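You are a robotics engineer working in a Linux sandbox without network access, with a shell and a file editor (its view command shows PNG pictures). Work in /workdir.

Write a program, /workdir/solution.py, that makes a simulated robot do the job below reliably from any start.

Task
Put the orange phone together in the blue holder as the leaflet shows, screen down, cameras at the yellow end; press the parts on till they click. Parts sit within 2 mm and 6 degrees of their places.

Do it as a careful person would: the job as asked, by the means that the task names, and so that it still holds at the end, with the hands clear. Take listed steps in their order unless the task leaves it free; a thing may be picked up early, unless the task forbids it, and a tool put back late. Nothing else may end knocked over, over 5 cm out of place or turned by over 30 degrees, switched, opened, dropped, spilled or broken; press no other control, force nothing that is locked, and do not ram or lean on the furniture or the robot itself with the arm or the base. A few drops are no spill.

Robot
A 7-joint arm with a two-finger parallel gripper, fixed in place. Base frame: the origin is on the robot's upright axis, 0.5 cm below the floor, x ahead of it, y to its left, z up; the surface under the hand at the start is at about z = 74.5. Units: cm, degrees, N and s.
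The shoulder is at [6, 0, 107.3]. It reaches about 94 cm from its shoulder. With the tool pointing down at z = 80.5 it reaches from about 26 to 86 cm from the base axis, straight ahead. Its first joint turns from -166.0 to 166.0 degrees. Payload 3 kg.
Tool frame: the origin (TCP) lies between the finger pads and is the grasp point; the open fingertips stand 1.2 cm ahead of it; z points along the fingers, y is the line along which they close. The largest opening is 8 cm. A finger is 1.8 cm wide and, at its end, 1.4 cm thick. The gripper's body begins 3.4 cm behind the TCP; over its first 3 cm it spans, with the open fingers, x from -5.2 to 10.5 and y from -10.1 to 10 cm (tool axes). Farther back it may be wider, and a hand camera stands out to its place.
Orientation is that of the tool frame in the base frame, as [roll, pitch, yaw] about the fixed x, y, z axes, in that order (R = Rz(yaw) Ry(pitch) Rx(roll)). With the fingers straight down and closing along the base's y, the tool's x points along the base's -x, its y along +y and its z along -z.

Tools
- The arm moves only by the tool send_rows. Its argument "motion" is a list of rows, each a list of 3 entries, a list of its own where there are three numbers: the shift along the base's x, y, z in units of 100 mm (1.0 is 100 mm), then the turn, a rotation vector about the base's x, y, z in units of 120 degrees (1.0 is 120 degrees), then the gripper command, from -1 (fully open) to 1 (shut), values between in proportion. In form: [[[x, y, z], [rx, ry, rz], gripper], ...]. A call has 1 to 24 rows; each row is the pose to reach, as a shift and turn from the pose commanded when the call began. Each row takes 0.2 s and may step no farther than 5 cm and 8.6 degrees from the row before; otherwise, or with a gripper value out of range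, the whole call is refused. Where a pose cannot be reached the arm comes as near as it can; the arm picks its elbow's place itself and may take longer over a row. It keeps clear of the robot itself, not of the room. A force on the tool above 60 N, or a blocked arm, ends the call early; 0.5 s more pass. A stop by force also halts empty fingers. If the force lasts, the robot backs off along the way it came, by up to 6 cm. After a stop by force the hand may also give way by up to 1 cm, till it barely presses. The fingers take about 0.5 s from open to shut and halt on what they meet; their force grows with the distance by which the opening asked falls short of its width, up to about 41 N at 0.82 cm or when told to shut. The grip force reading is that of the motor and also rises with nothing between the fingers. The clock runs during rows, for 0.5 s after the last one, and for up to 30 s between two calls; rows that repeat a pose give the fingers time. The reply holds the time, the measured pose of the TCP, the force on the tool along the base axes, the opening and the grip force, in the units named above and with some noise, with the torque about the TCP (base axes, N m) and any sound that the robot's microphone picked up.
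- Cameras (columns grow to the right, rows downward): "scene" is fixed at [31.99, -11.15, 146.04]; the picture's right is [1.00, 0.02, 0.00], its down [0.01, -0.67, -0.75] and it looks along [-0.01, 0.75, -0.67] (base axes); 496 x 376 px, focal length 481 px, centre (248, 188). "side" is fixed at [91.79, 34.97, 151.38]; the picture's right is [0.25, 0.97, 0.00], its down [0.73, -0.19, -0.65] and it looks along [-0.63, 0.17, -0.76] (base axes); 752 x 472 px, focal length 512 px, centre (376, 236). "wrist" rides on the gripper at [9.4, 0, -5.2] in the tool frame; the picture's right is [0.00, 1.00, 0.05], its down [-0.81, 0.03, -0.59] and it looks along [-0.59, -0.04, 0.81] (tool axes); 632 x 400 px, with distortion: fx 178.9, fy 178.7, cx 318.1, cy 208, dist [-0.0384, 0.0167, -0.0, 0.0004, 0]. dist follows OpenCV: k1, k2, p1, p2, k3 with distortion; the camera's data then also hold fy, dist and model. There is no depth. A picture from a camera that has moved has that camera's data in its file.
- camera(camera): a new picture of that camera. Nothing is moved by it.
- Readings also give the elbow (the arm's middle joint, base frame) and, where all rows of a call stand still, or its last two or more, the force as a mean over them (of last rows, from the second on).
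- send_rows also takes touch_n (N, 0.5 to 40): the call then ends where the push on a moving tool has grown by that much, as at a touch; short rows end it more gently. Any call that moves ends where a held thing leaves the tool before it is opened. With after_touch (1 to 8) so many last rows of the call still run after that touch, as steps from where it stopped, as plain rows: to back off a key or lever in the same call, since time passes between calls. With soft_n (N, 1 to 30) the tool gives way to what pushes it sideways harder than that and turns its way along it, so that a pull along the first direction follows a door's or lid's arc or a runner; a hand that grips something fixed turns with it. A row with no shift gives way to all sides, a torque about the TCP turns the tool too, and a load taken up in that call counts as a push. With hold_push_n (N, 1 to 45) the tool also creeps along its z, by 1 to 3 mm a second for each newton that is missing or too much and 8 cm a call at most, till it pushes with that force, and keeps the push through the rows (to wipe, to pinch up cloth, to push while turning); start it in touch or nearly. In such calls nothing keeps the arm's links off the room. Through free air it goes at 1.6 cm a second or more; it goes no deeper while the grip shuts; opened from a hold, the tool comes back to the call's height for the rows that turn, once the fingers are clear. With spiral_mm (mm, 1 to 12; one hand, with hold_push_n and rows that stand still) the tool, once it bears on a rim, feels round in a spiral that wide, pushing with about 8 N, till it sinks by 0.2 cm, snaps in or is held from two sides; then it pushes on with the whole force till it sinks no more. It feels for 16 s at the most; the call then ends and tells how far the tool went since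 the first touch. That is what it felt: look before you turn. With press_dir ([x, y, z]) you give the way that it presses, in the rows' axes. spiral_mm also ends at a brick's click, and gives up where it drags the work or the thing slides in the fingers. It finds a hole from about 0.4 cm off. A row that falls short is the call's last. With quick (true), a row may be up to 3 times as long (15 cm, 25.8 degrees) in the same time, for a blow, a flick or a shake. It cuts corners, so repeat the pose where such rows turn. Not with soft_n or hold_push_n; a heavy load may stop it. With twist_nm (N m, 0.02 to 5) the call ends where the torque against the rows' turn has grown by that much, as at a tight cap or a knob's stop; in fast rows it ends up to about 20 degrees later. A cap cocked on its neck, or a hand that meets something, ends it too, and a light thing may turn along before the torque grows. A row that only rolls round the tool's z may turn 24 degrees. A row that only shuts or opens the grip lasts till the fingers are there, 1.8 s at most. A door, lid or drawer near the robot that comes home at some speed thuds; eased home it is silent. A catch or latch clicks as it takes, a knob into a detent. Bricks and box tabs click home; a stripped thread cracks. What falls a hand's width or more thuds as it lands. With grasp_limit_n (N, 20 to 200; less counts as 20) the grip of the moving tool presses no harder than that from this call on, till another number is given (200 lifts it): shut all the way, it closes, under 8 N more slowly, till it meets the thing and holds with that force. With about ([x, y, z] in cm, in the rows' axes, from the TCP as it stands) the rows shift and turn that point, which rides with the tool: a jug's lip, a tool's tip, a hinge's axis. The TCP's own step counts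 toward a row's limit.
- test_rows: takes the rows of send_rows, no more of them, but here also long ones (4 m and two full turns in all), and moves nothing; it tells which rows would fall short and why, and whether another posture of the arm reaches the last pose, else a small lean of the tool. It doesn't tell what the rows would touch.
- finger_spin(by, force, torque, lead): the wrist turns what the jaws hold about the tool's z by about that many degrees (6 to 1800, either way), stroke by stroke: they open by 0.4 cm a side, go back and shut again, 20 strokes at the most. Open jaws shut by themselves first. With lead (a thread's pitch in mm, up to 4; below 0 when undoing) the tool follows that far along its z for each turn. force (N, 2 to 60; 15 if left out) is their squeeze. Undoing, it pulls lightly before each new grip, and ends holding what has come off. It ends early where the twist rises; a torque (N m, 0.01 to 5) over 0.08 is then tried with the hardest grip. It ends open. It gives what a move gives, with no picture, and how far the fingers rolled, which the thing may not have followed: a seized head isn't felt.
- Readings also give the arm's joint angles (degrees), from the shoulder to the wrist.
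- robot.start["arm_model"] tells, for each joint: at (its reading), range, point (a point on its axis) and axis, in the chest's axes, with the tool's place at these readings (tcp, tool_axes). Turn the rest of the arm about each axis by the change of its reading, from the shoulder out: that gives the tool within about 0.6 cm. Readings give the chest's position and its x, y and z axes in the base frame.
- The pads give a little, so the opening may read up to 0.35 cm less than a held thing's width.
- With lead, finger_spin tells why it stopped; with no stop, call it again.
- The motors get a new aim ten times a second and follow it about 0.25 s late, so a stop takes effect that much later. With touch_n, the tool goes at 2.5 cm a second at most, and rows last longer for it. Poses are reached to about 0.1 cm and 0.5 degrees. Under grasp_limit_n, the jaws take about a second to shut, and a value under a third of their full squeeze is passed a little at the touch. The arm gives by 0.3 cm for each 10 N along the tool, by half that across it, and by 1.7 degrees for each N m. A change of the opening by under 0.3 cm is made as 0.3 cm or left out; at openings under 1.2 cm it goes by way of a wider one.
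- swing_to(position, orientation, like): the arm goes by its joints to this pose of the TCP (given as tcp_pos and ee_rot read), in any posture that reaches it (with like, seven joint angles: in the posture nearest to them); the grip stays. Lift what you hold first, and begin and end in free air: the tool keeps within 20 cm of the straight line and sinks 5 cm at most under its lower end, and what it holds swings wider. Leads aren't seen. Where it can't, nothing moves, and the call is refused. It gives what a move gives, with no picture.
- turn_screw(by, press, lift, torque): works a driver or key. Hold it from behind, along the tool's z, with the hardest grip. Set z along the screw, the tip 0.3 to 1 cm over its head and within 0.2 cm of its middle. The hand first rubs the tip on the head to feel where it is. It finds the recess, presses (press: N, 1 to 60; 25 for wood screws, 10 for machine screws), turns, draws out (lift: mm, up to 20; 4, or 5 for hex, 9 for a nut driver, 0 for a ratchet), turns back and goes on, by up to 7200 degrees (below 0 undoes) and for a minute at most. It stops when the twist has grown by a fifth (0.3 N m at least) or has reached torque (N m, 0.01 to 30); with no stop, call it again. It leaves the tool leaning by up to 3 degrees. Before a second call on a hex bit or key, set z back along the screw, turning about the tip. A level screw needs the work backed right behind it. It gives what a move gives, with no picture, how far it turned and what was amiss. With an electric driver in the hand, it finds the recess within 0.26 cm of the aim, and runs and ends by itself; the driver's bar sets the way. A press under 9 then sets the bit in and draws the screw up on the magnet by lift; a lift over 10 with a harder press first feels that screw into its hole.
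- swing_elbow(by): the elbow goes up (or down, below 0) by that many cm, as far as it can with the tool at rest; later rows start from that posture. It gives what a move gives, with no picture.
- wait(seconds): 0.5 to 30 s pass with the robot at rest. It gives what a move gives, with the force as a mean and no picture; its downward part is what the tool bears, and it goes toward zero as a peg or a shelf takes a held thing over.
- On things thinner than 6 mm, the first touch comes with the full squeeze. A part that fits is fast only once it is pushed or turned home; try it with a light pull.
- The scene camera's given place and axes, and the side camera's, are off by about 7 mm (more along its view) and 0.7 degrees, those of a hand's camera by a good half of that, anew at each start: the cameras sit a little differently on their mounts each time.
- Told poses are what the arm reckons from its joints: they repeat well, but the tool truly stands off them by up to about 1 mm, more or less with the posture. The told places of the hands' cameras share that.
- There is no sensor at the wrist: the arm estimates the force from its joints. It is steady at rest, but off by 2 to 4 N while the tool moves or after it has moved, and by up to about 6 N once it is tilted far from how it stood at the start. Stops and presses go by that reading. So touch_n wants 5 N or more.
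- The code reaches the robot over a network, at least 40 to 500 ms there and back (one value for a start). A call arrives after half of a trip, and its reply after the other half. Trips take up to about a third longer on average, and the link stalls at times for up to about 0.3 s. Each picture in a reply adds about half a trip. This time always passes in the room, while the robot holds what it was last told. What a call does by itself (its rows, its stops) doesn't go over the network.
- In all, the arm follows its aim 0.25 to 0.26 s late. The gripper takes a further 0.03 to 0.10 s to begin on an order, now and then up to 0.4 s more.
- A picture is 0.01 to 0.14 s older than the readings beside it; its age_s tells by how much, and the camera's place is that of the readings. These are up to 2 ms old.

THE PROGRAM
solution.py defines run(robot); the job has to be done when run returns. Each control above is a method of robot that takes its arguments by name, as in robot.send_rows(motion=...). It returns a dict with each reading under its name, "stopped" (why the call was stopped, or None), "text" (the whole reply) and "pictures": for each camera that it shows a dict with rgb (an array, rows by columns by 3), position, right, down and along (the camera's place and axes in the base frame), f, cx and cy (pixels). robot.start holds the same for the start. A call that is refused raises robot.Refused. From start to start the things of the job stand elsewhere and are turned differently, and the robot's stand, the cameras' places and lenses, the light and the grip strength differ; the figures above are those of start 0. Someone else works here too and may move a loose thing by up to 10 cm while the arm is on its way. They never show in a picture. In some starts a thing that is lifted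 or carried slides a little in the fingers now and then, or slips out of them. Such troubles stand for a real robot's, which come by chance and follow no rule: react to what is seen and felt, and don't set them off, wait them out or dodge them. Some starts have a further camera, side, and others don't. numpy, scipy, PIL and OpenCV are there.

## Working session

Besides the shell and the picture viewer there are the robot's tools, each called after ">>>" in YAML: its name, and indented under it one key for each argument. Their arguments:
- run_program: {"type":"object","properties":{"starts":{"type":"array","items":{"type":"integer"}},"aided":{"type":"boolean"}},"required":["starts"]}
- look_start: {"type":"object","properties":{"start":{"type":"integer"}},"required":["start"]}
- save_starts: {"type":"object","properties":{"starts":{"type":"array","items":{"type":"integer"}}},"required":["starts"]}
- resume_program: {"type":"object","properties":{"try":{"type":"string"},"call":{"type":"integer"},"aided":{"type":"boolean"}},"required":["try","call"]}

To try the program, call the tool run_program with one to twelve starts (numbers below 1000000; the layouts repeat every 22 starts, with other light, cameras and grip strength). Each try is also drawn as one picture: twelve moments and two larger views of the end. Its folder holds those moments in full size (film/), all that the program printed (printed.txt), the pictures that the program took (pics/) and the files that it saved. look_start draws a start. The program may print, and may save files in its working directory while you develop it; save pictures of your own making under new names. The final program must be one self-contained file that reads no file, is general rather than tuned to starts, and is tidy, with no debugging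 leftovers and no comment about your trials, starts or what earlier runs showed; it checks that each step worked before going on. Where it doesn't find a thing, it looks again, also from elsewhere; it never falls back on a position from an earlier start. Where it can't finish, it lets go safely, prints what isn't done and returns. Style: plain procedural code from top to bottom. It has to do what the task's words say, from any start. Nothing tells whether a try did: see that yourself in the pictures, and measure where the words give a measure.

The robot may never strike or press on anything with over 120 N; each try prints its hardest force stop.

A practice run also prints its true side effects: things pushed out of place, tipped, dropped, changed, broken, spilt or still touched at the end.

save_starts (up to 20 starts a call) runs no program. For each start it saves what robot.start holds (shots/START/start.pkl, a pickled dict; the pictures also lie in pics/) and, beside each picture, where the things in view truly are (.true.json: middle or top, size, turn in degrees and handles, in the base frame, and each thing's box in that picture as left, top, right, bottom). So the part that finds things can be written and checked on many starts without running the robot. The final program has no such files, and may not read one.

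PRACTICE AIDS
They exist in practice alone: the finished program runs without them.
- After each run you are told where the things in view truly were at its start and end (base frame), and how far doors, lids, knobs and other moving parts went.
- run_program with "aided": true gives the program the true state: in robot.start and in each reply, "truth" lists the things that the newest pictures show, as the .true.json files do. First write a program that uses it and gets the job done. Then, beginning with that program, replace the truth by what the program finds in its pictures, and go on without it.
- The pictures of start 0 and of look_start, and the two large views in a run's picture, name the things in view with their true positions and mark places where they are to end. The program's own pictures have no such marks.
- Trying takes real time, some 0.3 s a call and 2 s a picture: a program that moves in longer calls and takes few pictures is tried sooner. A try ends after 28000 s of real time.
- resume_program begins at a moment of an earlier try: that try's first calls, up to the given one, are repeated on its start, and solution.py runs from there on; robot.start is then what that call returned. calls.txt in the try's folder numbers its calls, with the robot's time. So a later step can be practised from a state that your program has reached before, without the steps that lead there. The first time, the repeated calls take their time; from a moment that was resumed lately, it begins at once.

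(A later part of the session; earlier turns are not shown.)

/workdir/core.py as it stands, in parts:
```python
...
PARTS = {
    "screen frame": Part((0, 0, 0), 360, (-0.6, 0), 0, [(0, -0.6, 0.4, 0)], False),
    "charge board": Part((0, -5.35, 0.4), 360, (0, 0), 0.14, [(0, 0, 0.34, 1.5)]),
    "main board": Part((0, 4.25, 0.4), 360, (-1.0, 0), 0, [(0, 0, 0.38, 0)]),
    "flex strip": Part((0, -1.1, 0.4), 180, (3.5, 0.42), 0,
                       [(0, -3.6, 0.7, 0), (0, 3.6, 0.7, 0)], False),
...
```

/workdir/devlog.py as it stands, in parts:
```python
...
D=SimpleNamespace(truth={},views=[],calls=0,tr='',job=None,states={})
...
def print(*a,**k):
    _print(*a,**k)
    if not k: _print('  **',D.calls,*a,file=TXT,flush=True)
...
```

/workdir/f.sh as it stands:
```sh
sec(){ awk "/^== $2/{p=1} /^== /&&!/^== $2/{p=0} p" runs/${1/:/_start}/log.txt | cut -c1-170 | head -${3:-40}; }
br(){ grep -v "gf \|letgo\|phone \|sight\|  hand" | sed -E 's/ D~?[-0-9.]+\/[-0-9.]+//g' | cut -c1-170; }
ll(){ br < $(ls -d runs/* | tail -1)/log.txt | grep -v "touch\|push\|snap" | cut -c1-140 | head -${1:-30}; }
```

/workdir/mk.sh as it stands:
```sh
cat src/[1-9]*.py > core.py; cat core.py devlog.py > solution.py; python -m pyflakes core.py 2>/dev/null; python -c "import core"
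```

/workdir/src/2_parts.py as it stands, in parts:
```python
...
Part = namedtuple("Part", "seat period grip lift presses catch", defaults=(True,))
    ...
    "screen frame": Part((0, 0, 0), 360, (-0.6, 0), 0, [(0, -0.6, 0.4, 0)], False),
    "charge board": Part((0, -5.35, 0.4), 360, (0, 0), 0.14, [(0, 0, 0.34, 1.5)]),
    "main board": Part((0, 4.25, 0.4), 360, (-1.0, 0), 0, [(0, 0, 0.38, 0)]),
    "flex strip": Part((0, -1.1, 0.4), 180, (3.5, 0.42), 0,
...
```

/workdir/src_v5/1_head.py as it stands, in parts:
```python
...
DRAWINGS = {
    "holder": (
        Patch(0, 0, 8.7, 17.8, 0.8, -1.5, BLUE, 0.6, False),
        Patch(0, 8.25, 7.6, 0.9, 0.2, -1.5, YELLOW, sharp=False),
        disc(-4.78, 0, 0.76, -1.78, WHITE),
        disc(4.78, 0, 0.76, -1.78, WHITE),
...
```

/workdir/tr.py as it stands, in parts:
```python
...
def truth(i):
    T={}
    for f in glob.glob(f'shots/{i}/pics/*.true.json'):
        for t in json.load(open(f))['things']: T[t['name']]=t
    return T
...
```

```bash
cd /workdir && cat > t70.py <<'E'
import re,glob,sys
from ld import *
import collections
R=collections.defaultdict(list)
for d in sorted(glob.glob('runs/0[6-9]*')):
    if int(d[5:8])<int(sys.argv[1]): continue
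    try: T=open(d+'/log.txt').read()
    except: continue
    s=re.findall(r's=([\d.]+)',T)
    if len(s)<2: continue
    s=float(s[-1])
    for sec in T.split('\n== ')[1:]:
        name=sec.split(' call')[0]
        if '  take' not in sec: continue
        pre,post=sec.split('  take',1)
        m=re.findall(r'\(([-\d.]+) ([-\d.]+) ([-\d.]+)\) [-\d.]+ tilt 0 .*T\[.*/0 z\[([-\d.]+), ([-\d.]+)\]',pre)
        if len(m)!=1: continue
        off=float(re.match(r' \d+ off \S+ \S+ (\S+)',post)[1])/10
        R[name].append((float(m[0][2])-float(m[0][3]),off,s,d[5:]))
for n,v in R.items():
    a=np.array([x[:3] for x in v]);e=DRAWINGS[n][0]
    ov=(e.z-PARTS[n].grip[1])*a[:,2]-a[:,0]-a[:,1]
    print('%-19s n%d err %.2f±%.2f max %.2f off %.2f±%.2f nominal overlap %.2f min'%(n,len(a),a[:,0].mean(),a[:,0].std(),a[:,0].max(),a[:,1].mean(),a[:,1].std(),e.z-PARTS[n].grip[1]),np.sort(ov)[:4].round(2),v[ov.argmin()][3])
E
python t70.py 60; sed -n 28,135p src/1_head.py
```

```text
screen frame        n43 err 0.05±0.08 max 0.23 off -0.18±0.14 nominal overlap 0.40 min [0.14 0.16 0.32 0.34] 060_start1026
charge board        n43 err -0.01±0.07 max 0.17 off 0.00±0.03 nominal overlap 0.24 min [0.09 0.1  0.11 0.15] 080_start4013
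main board          n41 err -0.01±0.06 max 0.13 off 0.00±0.03 nominal overlap 0.24 min [0.13 0.13 0.16 0.17] 065_start3014
flex strip          n37 err -0.05±0.06 max 0.07 off 0.00±0.03 nominal overlap -0.36 min [-0.44 -0.43 -0.42 -0.41] 060_start3005
earpiece            n36 err 0.00±0.07 max 0.16 off -0.00±0.03 nominal overlap 0.30 min [0.17 0.19 0.2  0.2 ] 060_start1026
memory module       n35 err 0.02±0.07 max 0.19 off 0.01±0.03 nominal overlap 0.26 min [0.07 0.1  0.1  0.15] 075_start3023
heat spreader       n36 err -0.02±0.05 max 0.07 off 0.00±0.03 nominal overlap 0.27 min [0.2  0.21 0.22 0.22] 079_start4001
large camera        n34 err -0.02±0.05 max 0.07 off 0.00±0.04 nominal overlap 0.29 min [0.17 0.22 0.23 0.23] 079_start4008
small camera        n34 err 0.03±0.06 max 0.15 off -0.01±0.03 nominal overlap 0.26 min [0.1  0.11 0.15 0.16] 060_start3002
loudspeaker         n32 err 0.00±0.06 max 0.15 off 0.00±0.04 nominal overlap 0.28 min [0.12 0.14 0.17 0.18] 065_start3014
vibration motor     n34 err -0.02±0.08 max 0.29 off 0.00±0.03 nominal overlap 0.26 min [-0.08  0.16  0.17  0.18] 060_start3002
battery             n34 err -0.09±0.06 max 0.02 off 0.01±0.05 nominal overlap 0.48 min [0.4  0.43 0.47 0.48] 060_start1021
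charging coil       n34 err -0.05±0.06 max 0.07 off 0.01±0.03 nominal overlap 0.40 min [0.31 0.32 0.32 0.37] 075_start3015
back shell          n32 err -0.06±0.06 max 0.05 off 0.01±0.04 nominal overlap 0.95 min [0.79 0.84 0.88 0.88] 080_start4012
fingerprint reader  n30 err 0.02±0.07 max 0.12 off 0.00±0.03 nominal overlap 0.24 min [0.1  0.11 0.12 0.14] 060_start3004
lens cover          n30 err -0.02±0.06 max 0.14 off 0.00±0.02 nominal overlap 0.26 min [0.15 0.21 0.21 0.22] 065_start3014
ORANGE, RUST, COPPER, RED = (205, 100, 25), (164, 80, 20), (190, 115, 65), (185, 45, 35)


def disc(x, y, diameter, z, colour, wall=0, sharp=True):
    return Patch(x, y, diameter, diameter, diameter / 2, z, colour, wall, sharp)


def socket(x, y, width, length):
    """A socket of the main board: bright rim, dark floor and gold contact."""
    return [Patch(x, y, width + 0.3, length + 0.3, 0, 0.3, STEEL, sharp=False),
            Patch(x, y, width + 0.1, length + 0.1, 0, 0.24, DARK, sharp=False),
            Patch(x, y, 0.58 * width, 0.16, 0, 0.24, GOLD)]


SHELL_HOLES = (Patch(-0.99, 5.52, 3.0, 1.45, 0.3, 1.15, DARK), disc(0, 2.55, 1.0, 1.15, GREY))

DRAWINGS = {
    "holder": (
        Patch(0, 0, 8.7, 17.8, 0.8, -1.5, BLUE, 0.6, False),
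        Patch(0, 8.25, 7.6, 0.9, 0.2, -1.5, YELLOW, sharp=False),
        disc(-4.78, 0, 0.76, -1.78, WHITE),
        disc(4.78, 0, 0.76, -1.78, WHITE),
        Patch(0, 0, 4.48, 12.8, 0.3, 0, DARK),
        Patch(0, 7.2, 4.0, 0.7, 0, 0.5, YELLOW, sharp=False)),
    "screen frame": (
        Patch(0, 0, 6.0, 13.6, 0.9, 0.4, DARK, 0.4, False),
        Patch(0, 0, 5.65, 13.15, 0.8, 0.4, STEEL, sharp=False),
        Patch(0, -1.08, 5.5, 6.1, 0, 0.6, DARK, sharp=False),
        Patch(0, -1.08, 5.65, 4.2, 0, 0.4, STEEL, sharp=False),
        Patch(0, -1.08, 5.2, 5.8, 0, 0.4, GREY, sharp=False),
        Patch(-1.65, -1.08, 1.515, 5.225, 0, 0.4, WHITE),
        Patch(1.65, -1.08, 1.515, 5.225, 0, 0.4, WHITE),
        Patch(0, -1.08, 1.17, 5.86, 0, 0.4, DARK),
        Patch(-0.95, 3.94, 1.8, 1.92, 0.2, 0.4, COPPER),
        disc(1.055, 5.66, 0.43, 0.4, DARK)),
    "charge board": (
        Patch(0, 0, 5.4, 2.2, 0.5, 0.24, BLUE, 0.24),
        disc(-1.525, -0.27, 1.5, 0.34, STEEL),
        disc(-1.525, -0.27, 1.3, 0.34, BLUE),
        Patch(1.56, -0.28, 1.9, 1.7, 0, 0.34, STEEL, sharp=False),
        Patch(1.56, -0.28, 1.7, 1.5, 0, 0.34, BLUE, sharp=False),
        Patch(0, 0.65, 1.4, 0.65, 0, 0.3, NAVY, sharp=False),
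        Patch(0, 0.65, 0.72, 0.16, 0, 0.24, GOLD),
        Patch(0, -0.77, 0.85, 0.65, 0, 0.57, STEEL, sharp=False)),
    "main board": (
        Patch(0, 0, 5.4, 4.4, 0.5, 0.24, GREEN, 0.24),
        *socket(-1.72, 1.22, 1.3, 1.3), *socket(-0.15, 1.22, 1.1, 1.1),
        *socket(1.68, 1.22, 1.5, 0.9), *socket(-1.11, -0.5, 2.4, 1.4),
        *socket(1.415, -0.5, 1.6, 1.4),
        Patch(0, -1.8, 1.45, 0.7, 0, 0.3, BLACK, sharp=False),
        Patch(0, -1.8, 0.72, 0.16, 0, 0.24, GOLD)),
    "flex strip": (
        Patch(0, 0, 1.1, 6.0, 0, 0.06, AMBER),
        *[Patch(0, y, 1.2, 0.53, 0, 0.72, STEEL, 0.3) for y in (-3.58, 3.58)],
        *[Patch(0, y, 1.1, 0.42, 0, 0.72, AMBER) for y in (-3.15, 3.15)]),
    "earpiece": (
        Patch(0, 0, 1.5, 0.9, 0, 0.42, BLACK, 0.42),
        Patch(0, 0, 1.22, 0.58, 0.24, 0.44, WHITE),
        Patch(0, 0, 0.9, 0.36, 0, 0.44, STEEL, sharp=False)),
    "memory module": (
        Patch(0, 0, 1.6, 1.4, 0, 0.36, STEEL, 0.36),
        *[Patch(x, y, 0.11, 0.3, 0, 0.36, BLACK) for x in (-0.4, 0, 0.4) for y in (-0.3, 0.3)]),
    "heat spreader": (
        Patch(0, 0, 2.4, 1.4, 0, 0.3, COPPER, 0.3),),
    "small camera": (
        Patch(0, 0, 1.1, 1.1, 0, 0.42, STEEL, 0.42, False),
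        Patch(0, 0, 1.0, 1.0, 0.1, 0.46, GOLD),
        disc(0, 0, 0.68, 0.58, BLACK, 0.12),
        disc(0, 0, 0.45, 0.6, NAVY, sharp=False)),
    "large camera": (
        Patch(0, 0, 1.3, 1.3, 0, 0.42, STEEL, 0.42, False),
        Patch(0, 0, 1.2, 1.2, 0.15, 0.46, DARK),
        disc(0, 0, 0.6, 0.6, NAVY)),
    "loudspeaker": (
        Patch(0, 0, 1.6, 1.4, 0, 0.48, WHITE, 0.48),
        Patch(0, 0, 1.24, 1.04, 0.31, 0.5, DARK),
        Patch(0, 0, 0.81, 0.62, 0.28, 0.52, STEEL)),
    "vibration motor": (
        disc(0, 0, 1.2, 0.42, STEEL, 0.42, False),
        disc(0, 0, 0.9, 0.45, RED)),
    "battery": (
        Patch(0, 0, 5.16, 5.76, 0, 0.56, YELLOW, 0.56),
        Patch(0, -0.085, 5.16, 5.16, 0, 0.56, WHITE),
        *[Patch(*mark, 0, 0.56, STEEL, sharp=False) for mark in (
            (0.3, -2.1, 0.85, 0.7), (1.55, -1.92, 0.8, 0.8), (0, 0.58, 2.4, 0.3),
            (-1.85, 0.58, 0.7, 0.4), (-1.45, 2.2, 1.4, 0.2), (1.35, 2.2, 1.4, 0.2))]),
    "charging coil": (
        Patch(0, 0, 5.56, 4.0, 0.1, 0.44, BLACK),
        disc(0, 0, 3.52, 0.45, COPPER),
        disc(0, 0, 1.45, 0.45, BLACK)),
    "back shell": (
        Patch(0, 0, 6.0, 13.6, 0.9, 1.15, RUST, 1.0),
        Patch(0, 0, 5.94, 13.54, 0.87, 1.15, ORANGE), *SHELL_HOLES),
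    "fingerprint reader": (
        disc(0, 0, 1.4, 0.36, STEEL, 0.2, False),
        disc(0, 0, 1.12, 0.38, BLACK)),
    "lens cover": (
        Patch(0, 0, 3.5, 2.0, 0.5, 0.38, BLACK, 0.22),
        *[disc(x, 0, d, 0.41, colour) for x in (-0.785, 0.785)
          for d, colour in ((1.02, STEEL), (0.83, NAVY))]),
}
HOLDER_LUGS = (*[Patch(x, y, 0.6, 1.3, 0, 0.5, BLUE) for x in (-3.4, 3.4) for y in (-5, 5)],
                *[Patch(x, 0, 1.4, 1.6, 0, -1.75, BLUE) for x in (-4.8, 4.8)],
                Patch(0, -7.2, 4.0, 0.7, 0, 0.5, BLUE))
```

```bash
cd /workdir && cp -r src src_v6 && python - <<'E'
p='src/2_parts.py';s=open(p).read()
a='''"charge board": Part((0, -5.35, 0.4), 360, (0, 0), 0.14, [(0, 0, 0.34, 1.5)]),
    "main board": Part((0, 4.25, 0.4), 360, (-1.0, 0), 0, [(0, 0, 0.38, 0)]),'''
b='''"charge board": Part((0, -5.35, 0.4), 360, (0, -0.1), 0.24, [(0, 0, 0.34, 1.5)]),
    "main board": Part((0, 4.25, 0.4), 360, (-1.0, -0.1), 0.2, [(0, 0, 0.38, 0)]),'''
assert a in s;open(p,'w').write(s.replace(a,b))
E
. ./f.sh; for r in 080:4010 080:4011 080:4016 079:4003; do sec $r "charge board" 14 | grep "letgo\|wiggle\|seat\|touch"; sec $r "main board" 14 | grep "letgo\|wiggle\|seat\|touch"; done; for r in 080:4013 080:4017; do sec $r "screen frame" 30 | br; done; sec 080:4014 "flex" 60 | br
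```

```text
  letgo 219 0.0 0.3 1.0 [0.1, 0.9, 0.6]
  seat charge board: 0.98/0.75 0.2 -0.0 0.5 0.5 T -0.3 0.4 0.0 0
  touch 230 1.2 lean 0
  letgo 262 -0.1 -0.8 0.2 [0.7, 0.4, 3.2]
  seat main board: 1.17/0.74 0.1 0.5 0.7 0.1 T -1.1 0.3 0.0 0
  touch 273 0.8 lean 18
  letgo 218 -0.0 0.1 1.7 [0.3, -0.7, 0.7]
  seat charge board: 0.96/0.75 0.2 0.3 0.3 1.2 T 0.0 -0.4 0.0 0
  touch 229 1.1 lean 0
  letgo 260 -0.2 -0.0 0.2 [0.6, 1.1, 3.4]
  seat main board: 1.23/0.76 0.1 -0.0 0.6 -0.1 T -0.1 0.1 -1.0 0
  touch 271 0.8 lean 0
  letgo 240 0.1 -0.7 0.9 [0.7, -0.8, 2.2]
  seat charge board: 0.87/0.68 0.1 -0.0 0.5 -0.4 T 0.2 -0.0 -1.0 0
  touch 251 1.2 lean 0
  letgo 281 0.3 0.3 0.5 [0.7, -0.3, 4.2]
  letgo 318 0.0 0.4 0.6 [0.6, -1.1, 3.8]
  seat main board: 1.19/0.74 0.1 -0.3 0.6 -0.5 T -0.2 0.0 0.0 0
  wiggle (0.15,) -1.3
  letgo 215 0.2 0.4 2.5 [-1.3, 1.8, 1.9]
  seat charge board: 0.94/0.72 -0.0 0.3 0.3 0.4 T 0.5 -0.2 0.0 0
  touch 226 1.2 lean 0
  letgo 264 0.0 -0.4 0.1 [-1.1, 1.8, 5.9]
  seat main board: 1.21/0.76 -0.1 -0.1 0.2 0.4 T -0.2 -0.6 0.0 0
  touch 275 0.7 lean 0
== screen frame call 141 t 310.2 q3 32.4
  loc 38  U1.57/1.03 U~1.57/1.03 (15.02 69.83 75.34) 137.6 tilt 0   T[15.0, 69.7] 138/0 z[75.2, 76.0]
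  take 156 off 0.7 -0.0 -2.8 open 6.30/6.45 lean 0 wrist 145
  wiggle (0.15,) 0.4
  wiggle (0.25,) -0.1
  wiggle (0.4,) -0.3
  touch 182 2.6 lean 0
  push 189  7/-0:2.2 15/-0:2.0 21/-2:1.8 23/0:1.7 26/0:1.7 30/-2:1.6 2/-2:2.5
  ** 190 screen frame: it does not lie in its seat
  loc 40  U1.59/1.06 U~1.58/1.05 (30.80 71.05 76.21) -38.7 tilt 0 miss 0.3 4.1 3.4 -0.7  T[30.9, 71.0] -39/2 z[75.8, 77.2]
  wiggle (0.2,) -2.0
  nudge 199  2/0:22.5 4/-0:6.1 8/1:2.0 6/-1:0.0 0/1:19.4
  touch 202 0.5 lean 0
  push 209  8/-2:0.3 16/-2:0.1 21/-1:0.0 25/-1:-0.3 28/-1:-0.4 30/-0:-0.4 1/-1:0.2
  loc 41  U1.55/1.01 U~1.57/1.04 (30.47 70.73 75.94) -38.1 tilt 0 miss -0.3 -0.5 0.7 -0.1  T[30.6, 70.7] -38/0 z[75.8, 76.7]
cal 42 screen frame 0.84 s=1.0721 (30.52 70.78 75.87) -38.3 [0.3  0.8  0.43] [-0.27  0.32  0.05] f 171.3
== screen frame call 171 t 353.5 q3 37.2
  loc 49  U1.62/1.08 U~1.62/1.08 (31.83 68.94 75.24) 11.1 tilt 0   T[31.8, 69.0] 11/0 z[75.3, 76.1]
  take 187 off -1.7 3.5 -0.6 open 6.02/6.17 lean 0 wrist 32
  wiggle (0.15,) 0.0
  wiggle (0.25,) -0.1
  wiggle (0.4,) -0.3
  touch 206 2.3 lean 0
  push 213  9/-0:1.9 16/1:1.9 22/-2:1.7 24/0:1.7 28/-2:1.6 31/-2:1.6 3/-1:2.5
  ** 214 screen frame: it does not lie in its seat
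  loc 51  U1.59/1.06 U~1.59/1.06 (42.58 63.30 76.12) -49.0 tilt 0 miss -0.8 5.9 2.9 0.4  T[42.6, 63.3] -49/2 z[75.9, 77.2]
  nudge 222  2/1:23.4 2/1:5.4 5/1:0.4 -1/-0:20.9
  touch 224 0.3 lean 0
  push 231  9/-1:-0.0 17/1:-0.1 21/0:-0.2 25/-0:-0.3 28/0:-0.3 31/0:-0.3 3/-1:0.3
  loc 52  U1.58/1.06 U~1.58/1.06 (42.11 62.80 75.88) -49.7 tilt 0 miss -0.1 -0.9 0.5 -0.3  T[42.1, 62.8] -50/0 z[75.9, 76.7]
cal 53 screen frame 0.93 s=1.0268 (42.15 62.82 75.83) -49.7 [ 0.28  0.34 -0.02] [-0.24  0.13 -0.23] f 142.6
== flex strip call 306 t 581.2 q3 1.2
  loc 53  U1.25/0.93 y0.34/0.27 (66.42 33.48 74.95) -29.2 tilt 0   T[66.4, 33.6] -29/0 z[75.0, 75.8]
  take 322 off 0.2 0.1 -0.1 open 1.16/1.10 lean 0 wrist 30
  touch 340 -0.2 lean 0
  push 346  8/0:-0.2 17/-0:-0.3 23/-1:-0.4 27/-0:-0.5 30/-0:-0.5 -0/1:-0.1
  touch 350 -0.1 lean 0
  push 356  8/1:-0.4 14/2:-0.4 22/0:-0.5 24/1:-0.5 30/0:-0.6 1/2:-0.4
  loc 55  U1.14/0.87 y0.31/0.28 (52.45 50.64 76.00) -54.1 tilt 0 miss -1.2 1.2 -1.1 0.0  T[52.4, 50.7] -54/0 z[76.1, 76.8]
  ** 361 flex strip: it lies beside its seat
  loc 57  U1.13/0.87 y0.28/0.25 (52.44 50.62 76.06) -54.0 tilt 0 miss -0.4 0.3 -0.5 0.0  T[52.4, 50.7] -54/0 z[76.1, 76.8]
  nudge 377  0/3:16.0 1/-0:5.0 1/-0:5.1 1/1:5.3 0/0:5.1 -0/-0:4.9 4/1:-0.5 -1/1:14.0
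  touch 380 -0.4 lean 0
  push 386  9/0:-0.6 18/-0:-0.7 22/0:-0.7 26/0:-0.7 29/0:-0.8 1/1:-0.4
  touch 390 -0.5 lean 1
  push 396  9/2:-0.4 15/3:-0.5 23/1:-0.5 22/3:-0.5 29/1:-0.5 2/0:-0.3
  loc 58  U1.13/0.86 y0.29/0.27 (52.44 50.61 76.00) -54.3 tilt 0 miss -0.3 0.3 -1.1 -0.3  T[52.4, 50.7] -54/0 z[76.1, 76.8]
== flex strip call 788 t 1221.0 q3 13.9
  loc 94  U1.15/0.84 y0.02/-0.00 U~0.58/0.59 (52.55 50.48 76.07) -51.7 tilt 0 miss 1.0 -0.0 -0.4 2.5  T[52.5, 50.6] -52/2 z[76.1, 77.0]
  nudge 802  -1/1:16.4 -0/0:4.3 -1/1:5.5 1/0:4.6 7/-1:0.5 -1/1:14.0
  touch 804 1.0 lean 0
  push 810  9/0:0.6 19/-1:0.5 23/0:0.5 26/0:0.5 30/1:0.2 2/1:0.7
  touch 814 -0.2 lean 0
  push 821  8/-0:-0.4 15/-1:-0.5 21/-0:-0.6 26/2:-0.6 26/1:-0.6 31/-1:-0.6 1/1:-0.2
  loc 95  U1.16/0.88 y0.08/0.05 (52.50 50.52 76.09) -52.3 tilt 0 miss 0.4 -0.2 -0.2 2.0  T[52.4, 50.6] -52/2 z[76.1, 77.0]
  ** 826 flex strip: it lies beside its seat
  loc 97  U1.14/0.86 y0.03/0.00 (52.46 50.53 76.10) -52.3 tilt 0 miss 1.0 -0.0 -0.1 1.8  T[52.4, 50.6] -52/2 z[76.1, 77.0]
  take 846 off -0.3 0.3 0.6 open 1.12/1.10 lean 4 wrist -9
  touch 860 0.3 lean 0
  push 866  8/1:0.1 17/0:-0.0 23/0:-0.1 25/2:-0.2 28/1:-0.2 1/0:0.4
  touch 870 -0.4 lean 0
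  push 876  14/-1:-0.5 21/-0:-0.6 25/-2:-0.6 27/1:-0.7 30/-1:-0.7 8/-1:-0.3
  loc 99  U1.14/0.86 y0.31/0.29 (52.38 50.57 76.02) -54.2 tilt 0 miss 0.2 -0.4 -0.8 -0.1  T[52.3, 50.7] -54/0 z[76.1, 76.8]
```

```bash
cd /workdir && sed -n 1,28p src/1_head.py; cat src/6_setup.py
```

```text
"""Put the orange phone together in the blue holder, in the order of the leaflet.

Lengths are in cm, angles in degrees, forces in N. A pose is a 4 x 4 matrix.
"""
from collections import namedtuple
from functools import lru_cache
from itertools import product
from types import SimpleNamespace

import cv2
import numpy as np
from scipy import fft, ndimage
from scipy.optimize import least_squares
from scipy.spatial.transform import Rotation

# ---------------------------------------------------------------------------
# What the things look like
# ---------------------------------------------------------------------------
# A drawing is a list of level patches at nominal size, painted in order; the first is the
# outline. x runs across the phone, y toward its camera end, z up from the part's underside.
# A patch with a wall is the top of a block that high. Only sharp patches are used to measure.

Patch = namedtuple("Patch", "x y width length radius z colour wall sharp", defaults=(0, True))

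BLACK, DARK, GREY, STEEL, WHITE = ((v, v, v) for v in (25, 50, 100, 140, 205))
GREEN, BLUE, NAVY = (50, 105, 60), (40, 70, 135), (25, 30, 75)
GOLD, YELLOW, AMBER = (190, 155, 70), (205, 175, 25), (200, 135, 20)
ORANGE, RUST, COPPER, RED = (205, 100, 25), (164, 80, 20), (190, 115, 65), (185, 45, 35)


# ---------------------------------------------------------------------------
# Getting to know the workplace
# ---------------------------------------------------------------------------

def begin(robot):
    """The record of all that is known about the job."""
    start = robot.start
    pose, picture = tool_pose(start), start["pictures"]["wrist"]
    camera = relative(pose, camera_pose(picture))
    half_view = np.degrees(np.arctan(picture["cy"] / picture["f"]))
    return SimpleNamespace(
        robot=robot, reading=start, pose=pose, opening=FULL_OPENING, holding=None,
        shoulder=np.add(start["chest position"], start["arm_model"]["point"][0]),
        camera=camera[:3, 3], view_to_spare=max(half_view - tilt_of(camera) + 4, 0),
        spacings=min(picture["f"] / 15, 12) * np.array([1, 0.7]),
        correction=np.eye(4), white_balance=np.ones(3, np.float32), scale=1.0,
        table=TABLE_HEIGHT, clear_height=TABLE_HEIGHT + 8,
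        lookout=None, leaflet=None, holder=None, phone=None,
        places={}, posts={}, bare_spots=np.zeros((0, 3)),
        failed_grips=[], failed_places=[], shoves=[], mounted=[], clicks=0, catches=0)


def find_holder(job):
    """Find the holder in the fixed cameras' pictures, then face it and find it again."""
    middle = job.shoulder + (40, 35, TABLE_HEIGHT + PAD_ABOVE_TABLE - job.shoulder[2])
    _, guess = max((search(make_view(picture, np.eye(4)), "holder", 1, level_pose(middle), 50)
                    for picture in job.robot.start["pictures"].values()), key=first)
    for turn in (0, -25, 25, -50, 50):
        heading = np.clip(bearing(job, guess[:3, 3]) + turn, -30, 85)
        job.lookout = hand_pose(job.shoulder + 50 * direction(heading) - (0, 0, 5), heading)
        swing_to_lookout(job)
        ahead = np.append((job.shoulder + 65 * direction(heading))[:2], middle[2])
        score, job.holder = search(take_view(job), "holder", 1, level_pose(ahead), 30)
        if score > 0.45:
            return
    raise Trouble("the holder was not found")


def find_leaflet(job):
    """Find the plane of the leaflet, which stands behind the holder, and the colour of white."""
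    heading = yaw_of(job.holder) + 90
    views = look_at(job, job.holder[:3, 3], heading, 10, 22, (-7, 0, 7))
    if not views:
        raise Trouble("the holder is out of reach")
    pixels = np.concatenate([view.image[view.clear > 0] for view in views])
    paleness = pixels.min(1)
    job.white_balance = 170 / np.median(pixels[paleness >= np.percentile(paleness, 92)], 0)
    _, job.holder = search(views[1], "holder", 1, job.holder, 6)
    points = np.concatenate([stereo_points(*pair) for pair in zip(views, views[1:])])
    points = apply(np.linalg.inv(job.holder), points)
    points = points[(points[:, 1] > 8) & (points[:, 2] > 1)]
    most, leaflet = 12, make_pose((0, 10, 0), (60, 0, 0))
    for yaw, slope in product(range(-45, 46), range(52, 76)):
        plane = level_pose((0, 0, 0), yaw) @ make_pose(turn=(slope, 0, 0))
        local = points @ plane[:3, :3]
        near = np.abs(local[:, 2, None] - local[:, 2]) < 0.4
        if near.sum(1).max(initial=0) > most:
            local = local[near[near.sum(1).argmax()]]
            most, leaflet = len(local), plane @ make_pose((local.min(0) + local.max(0)) / 2)
    foot = -(leaflet[2, 3] + PAD_ABOVE_TABLE) / leaflet[2, 1]
    job.leaflet = job.holder @ leaflet @ make_pose((0, foot, 0.8))


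def feel_holder(job):
    """Measure the height of the holder's pad with the fingertips."""
    pose = fingertip_pose(job, apply(job.holder, (0, -2, 0)), yaw_of(job.holder))
    travel(job, pose, 0)
    for _ in range(4):
        feel_down(job, raised(pose, -3))
        height = job.pose[2, 3] - pose[2, 3]
        sunk = push(job, 8)
        if sunk < 0.2:
            job.holder = raised(job.holder, height - sunk)
            job.clear_height = job.holder[2, 3] + 2.7
            return
    raise Trouble("the holder was not felt")


def calibrate(job, name, guess):
    """Measure the camera's error and the kit's scale on a thing of known height; give its pose."""
    heading, views = yaw_of(guess) + 90, []
    for extra in (0, 2):
        for turn, back, height, aside in ((0, 8, 9, -3), (0, 8, 16, 4), (-85, 4, 11, 0),
                                          (-85, 10, 10, 0), (85, 4, 11, 0), (85, 10, 10, 0)):
            views += look_at(job, apply(guess, (0, -1, 0)), heading + turn,
                             back + extra, height + extra, (aside,))
        share, scale, pose, correction = fit_camera(views, name, job.scale, guess)
        if share > 0.5:
            job.scale, job.correction = scale, correction
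            job.table = job.holder[2, 3] - scale * PAD_ABOVE_TABLE
            job.camera = relative(job.pose, views[-1].pose)[:3, 3]
            return pose
    raise Trouble(f"the camera could not be checked on the {name}")


def table_spots(job, height, spacing):
    """Points at this height all over the table, row by row."""
    z = job.scale * (height - PAD_ABOVE_TABLE)
    return apply(job.holder, [(x * (-1) ** row, y, z)
                              for row, y in enumerate(np.arange(spacing / 2 - 23, 12, spacing))
                              for x in np.arange(-36, 40, spacing)])


def covers(job, name, pose, point):
    """Whether a point is within the outline of a thing."""
    edge = DRAWINGS[name][0]
    x, y, _ = np.abs(apply(np.linalg.inv(pose), point))
    return x < job.scale * edge.width / 2 + 0.7 and y < job.scale * edge.length / 2 + 0.7


def known_tops(job, name):
    """The middles of the posts, of the holder's lugs and of the other loose parts."""
    lugs = [(lug.x, lug.y, lug.z) for lug in HOLDER_LUGS]
    return ([pose[:3, 3] for pose in job.posts.values()]
            + list(apply(job.holder, job.scale * np.array(lugs)))
            + [apply(pose, face_of(drawing)) for pose, drawing in other_parts(job, name)])


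def look_over(job, spot, spacing):
    """A view of the table round a spot, if in reach; from nearer if the spacing is smaller."""
    views = look_at(job, spot, yaw_of(job.holder) + 90, 0.75 * spacing, 1.33 * spacing)
    size = job.scale * np.array([3.6, 7.6, 0])
    for view in views:
        hide_box(view, job.holder, -size - (0, 0, 1.5), size + (0, 0, 0.5))
        hide_box(view, job.leaflet, (-LEAFLET_HALF_WIDTH, 1, -1), (LEAFLET_HALF_WIDTH, 10, -1))
    return views


def note_bare_spots(job, view, spot, spacing):
    """Note the points round a spot at which nothing is to be seen, each with the room it has."""
    grid = square_grid(0.85 * spacing, 0.2) + (*spot[:2], job.table + 0.6)
    pixels = project(view, grid)
    edges = np.linalg.norm(edge_field(shades(sample(view.image, pixels))), axis=0)
    bare = (edges < 0.3) & (sample(view.clear, pixels) > 0.99)
    room = ndimage.distance_transform_edt(np.pad(bare[1:-1, 1:-1], 1), 0.2)
    job.bare_spots = np.vstack([job.bare_spots, np.dstack([grid[..., :2], room])[bare]])


def was_bare(job, point, radius):
    """Whether nothing was to be seen within radius of a point when the table was looked over."""
    x, y, room = job.bare_spots.T
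    return ((np.hypot(x - point[0], y - point[1]) < 0.2) & (room > radius)).any()


def plain_doubt(job, name, way, ground):
    """How far to doubt a match with a plain face, as other things look much the same.

    Where the table was bare, nothing else can be; and a part seldom stands tall on an edge.
    """
    if way == UPRIGHT:
        return 0
    height = lying(name, way, job.scale)[1][2]
    is_new = was_bare(job, ground[:3, 3], 0.5 + 0.9 * height)
    return PLAIN_DOUBT * (not is_new) + 0.06 * max(0, height - 1.3)


def sightings(job, view, spot, spacing, wanted):
    """The best match (confidence, name, pose) round a spot for each wanted part and way up."""
    found = []
    for name, way in wanted:
        score, pose = search(view, name, job.scale, level_pose(spot), 0.85 * spacing, way)
        share, pose = fit([view], drawing_of(name, way), job.scale, pose, (0.3, 0.3, 0.1, 1, 1, 6))
        found.append(((2 * score + share) / 3 - plain_doubt(job, name, way, pose), name,
                      pose @ lying(name, way, job.scale)[0]))
    return found
```

```bash
cd /workdir && cat >> devlog.py <<'E'
@hook
def h_confirm(old,job,name,*a):
    r=old(job,name,*a)
    if any(t['centre'][2]<60 for t in D.truth.values() if 'centre' in t and all(w in t['name'] for w in name.split())): raise job.robot.Refused('on the floor')
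    return r
E
sh mk.sh; python -c "import ast;ast.parse(open('solution.py').read())"
```

```text
(no output)
```

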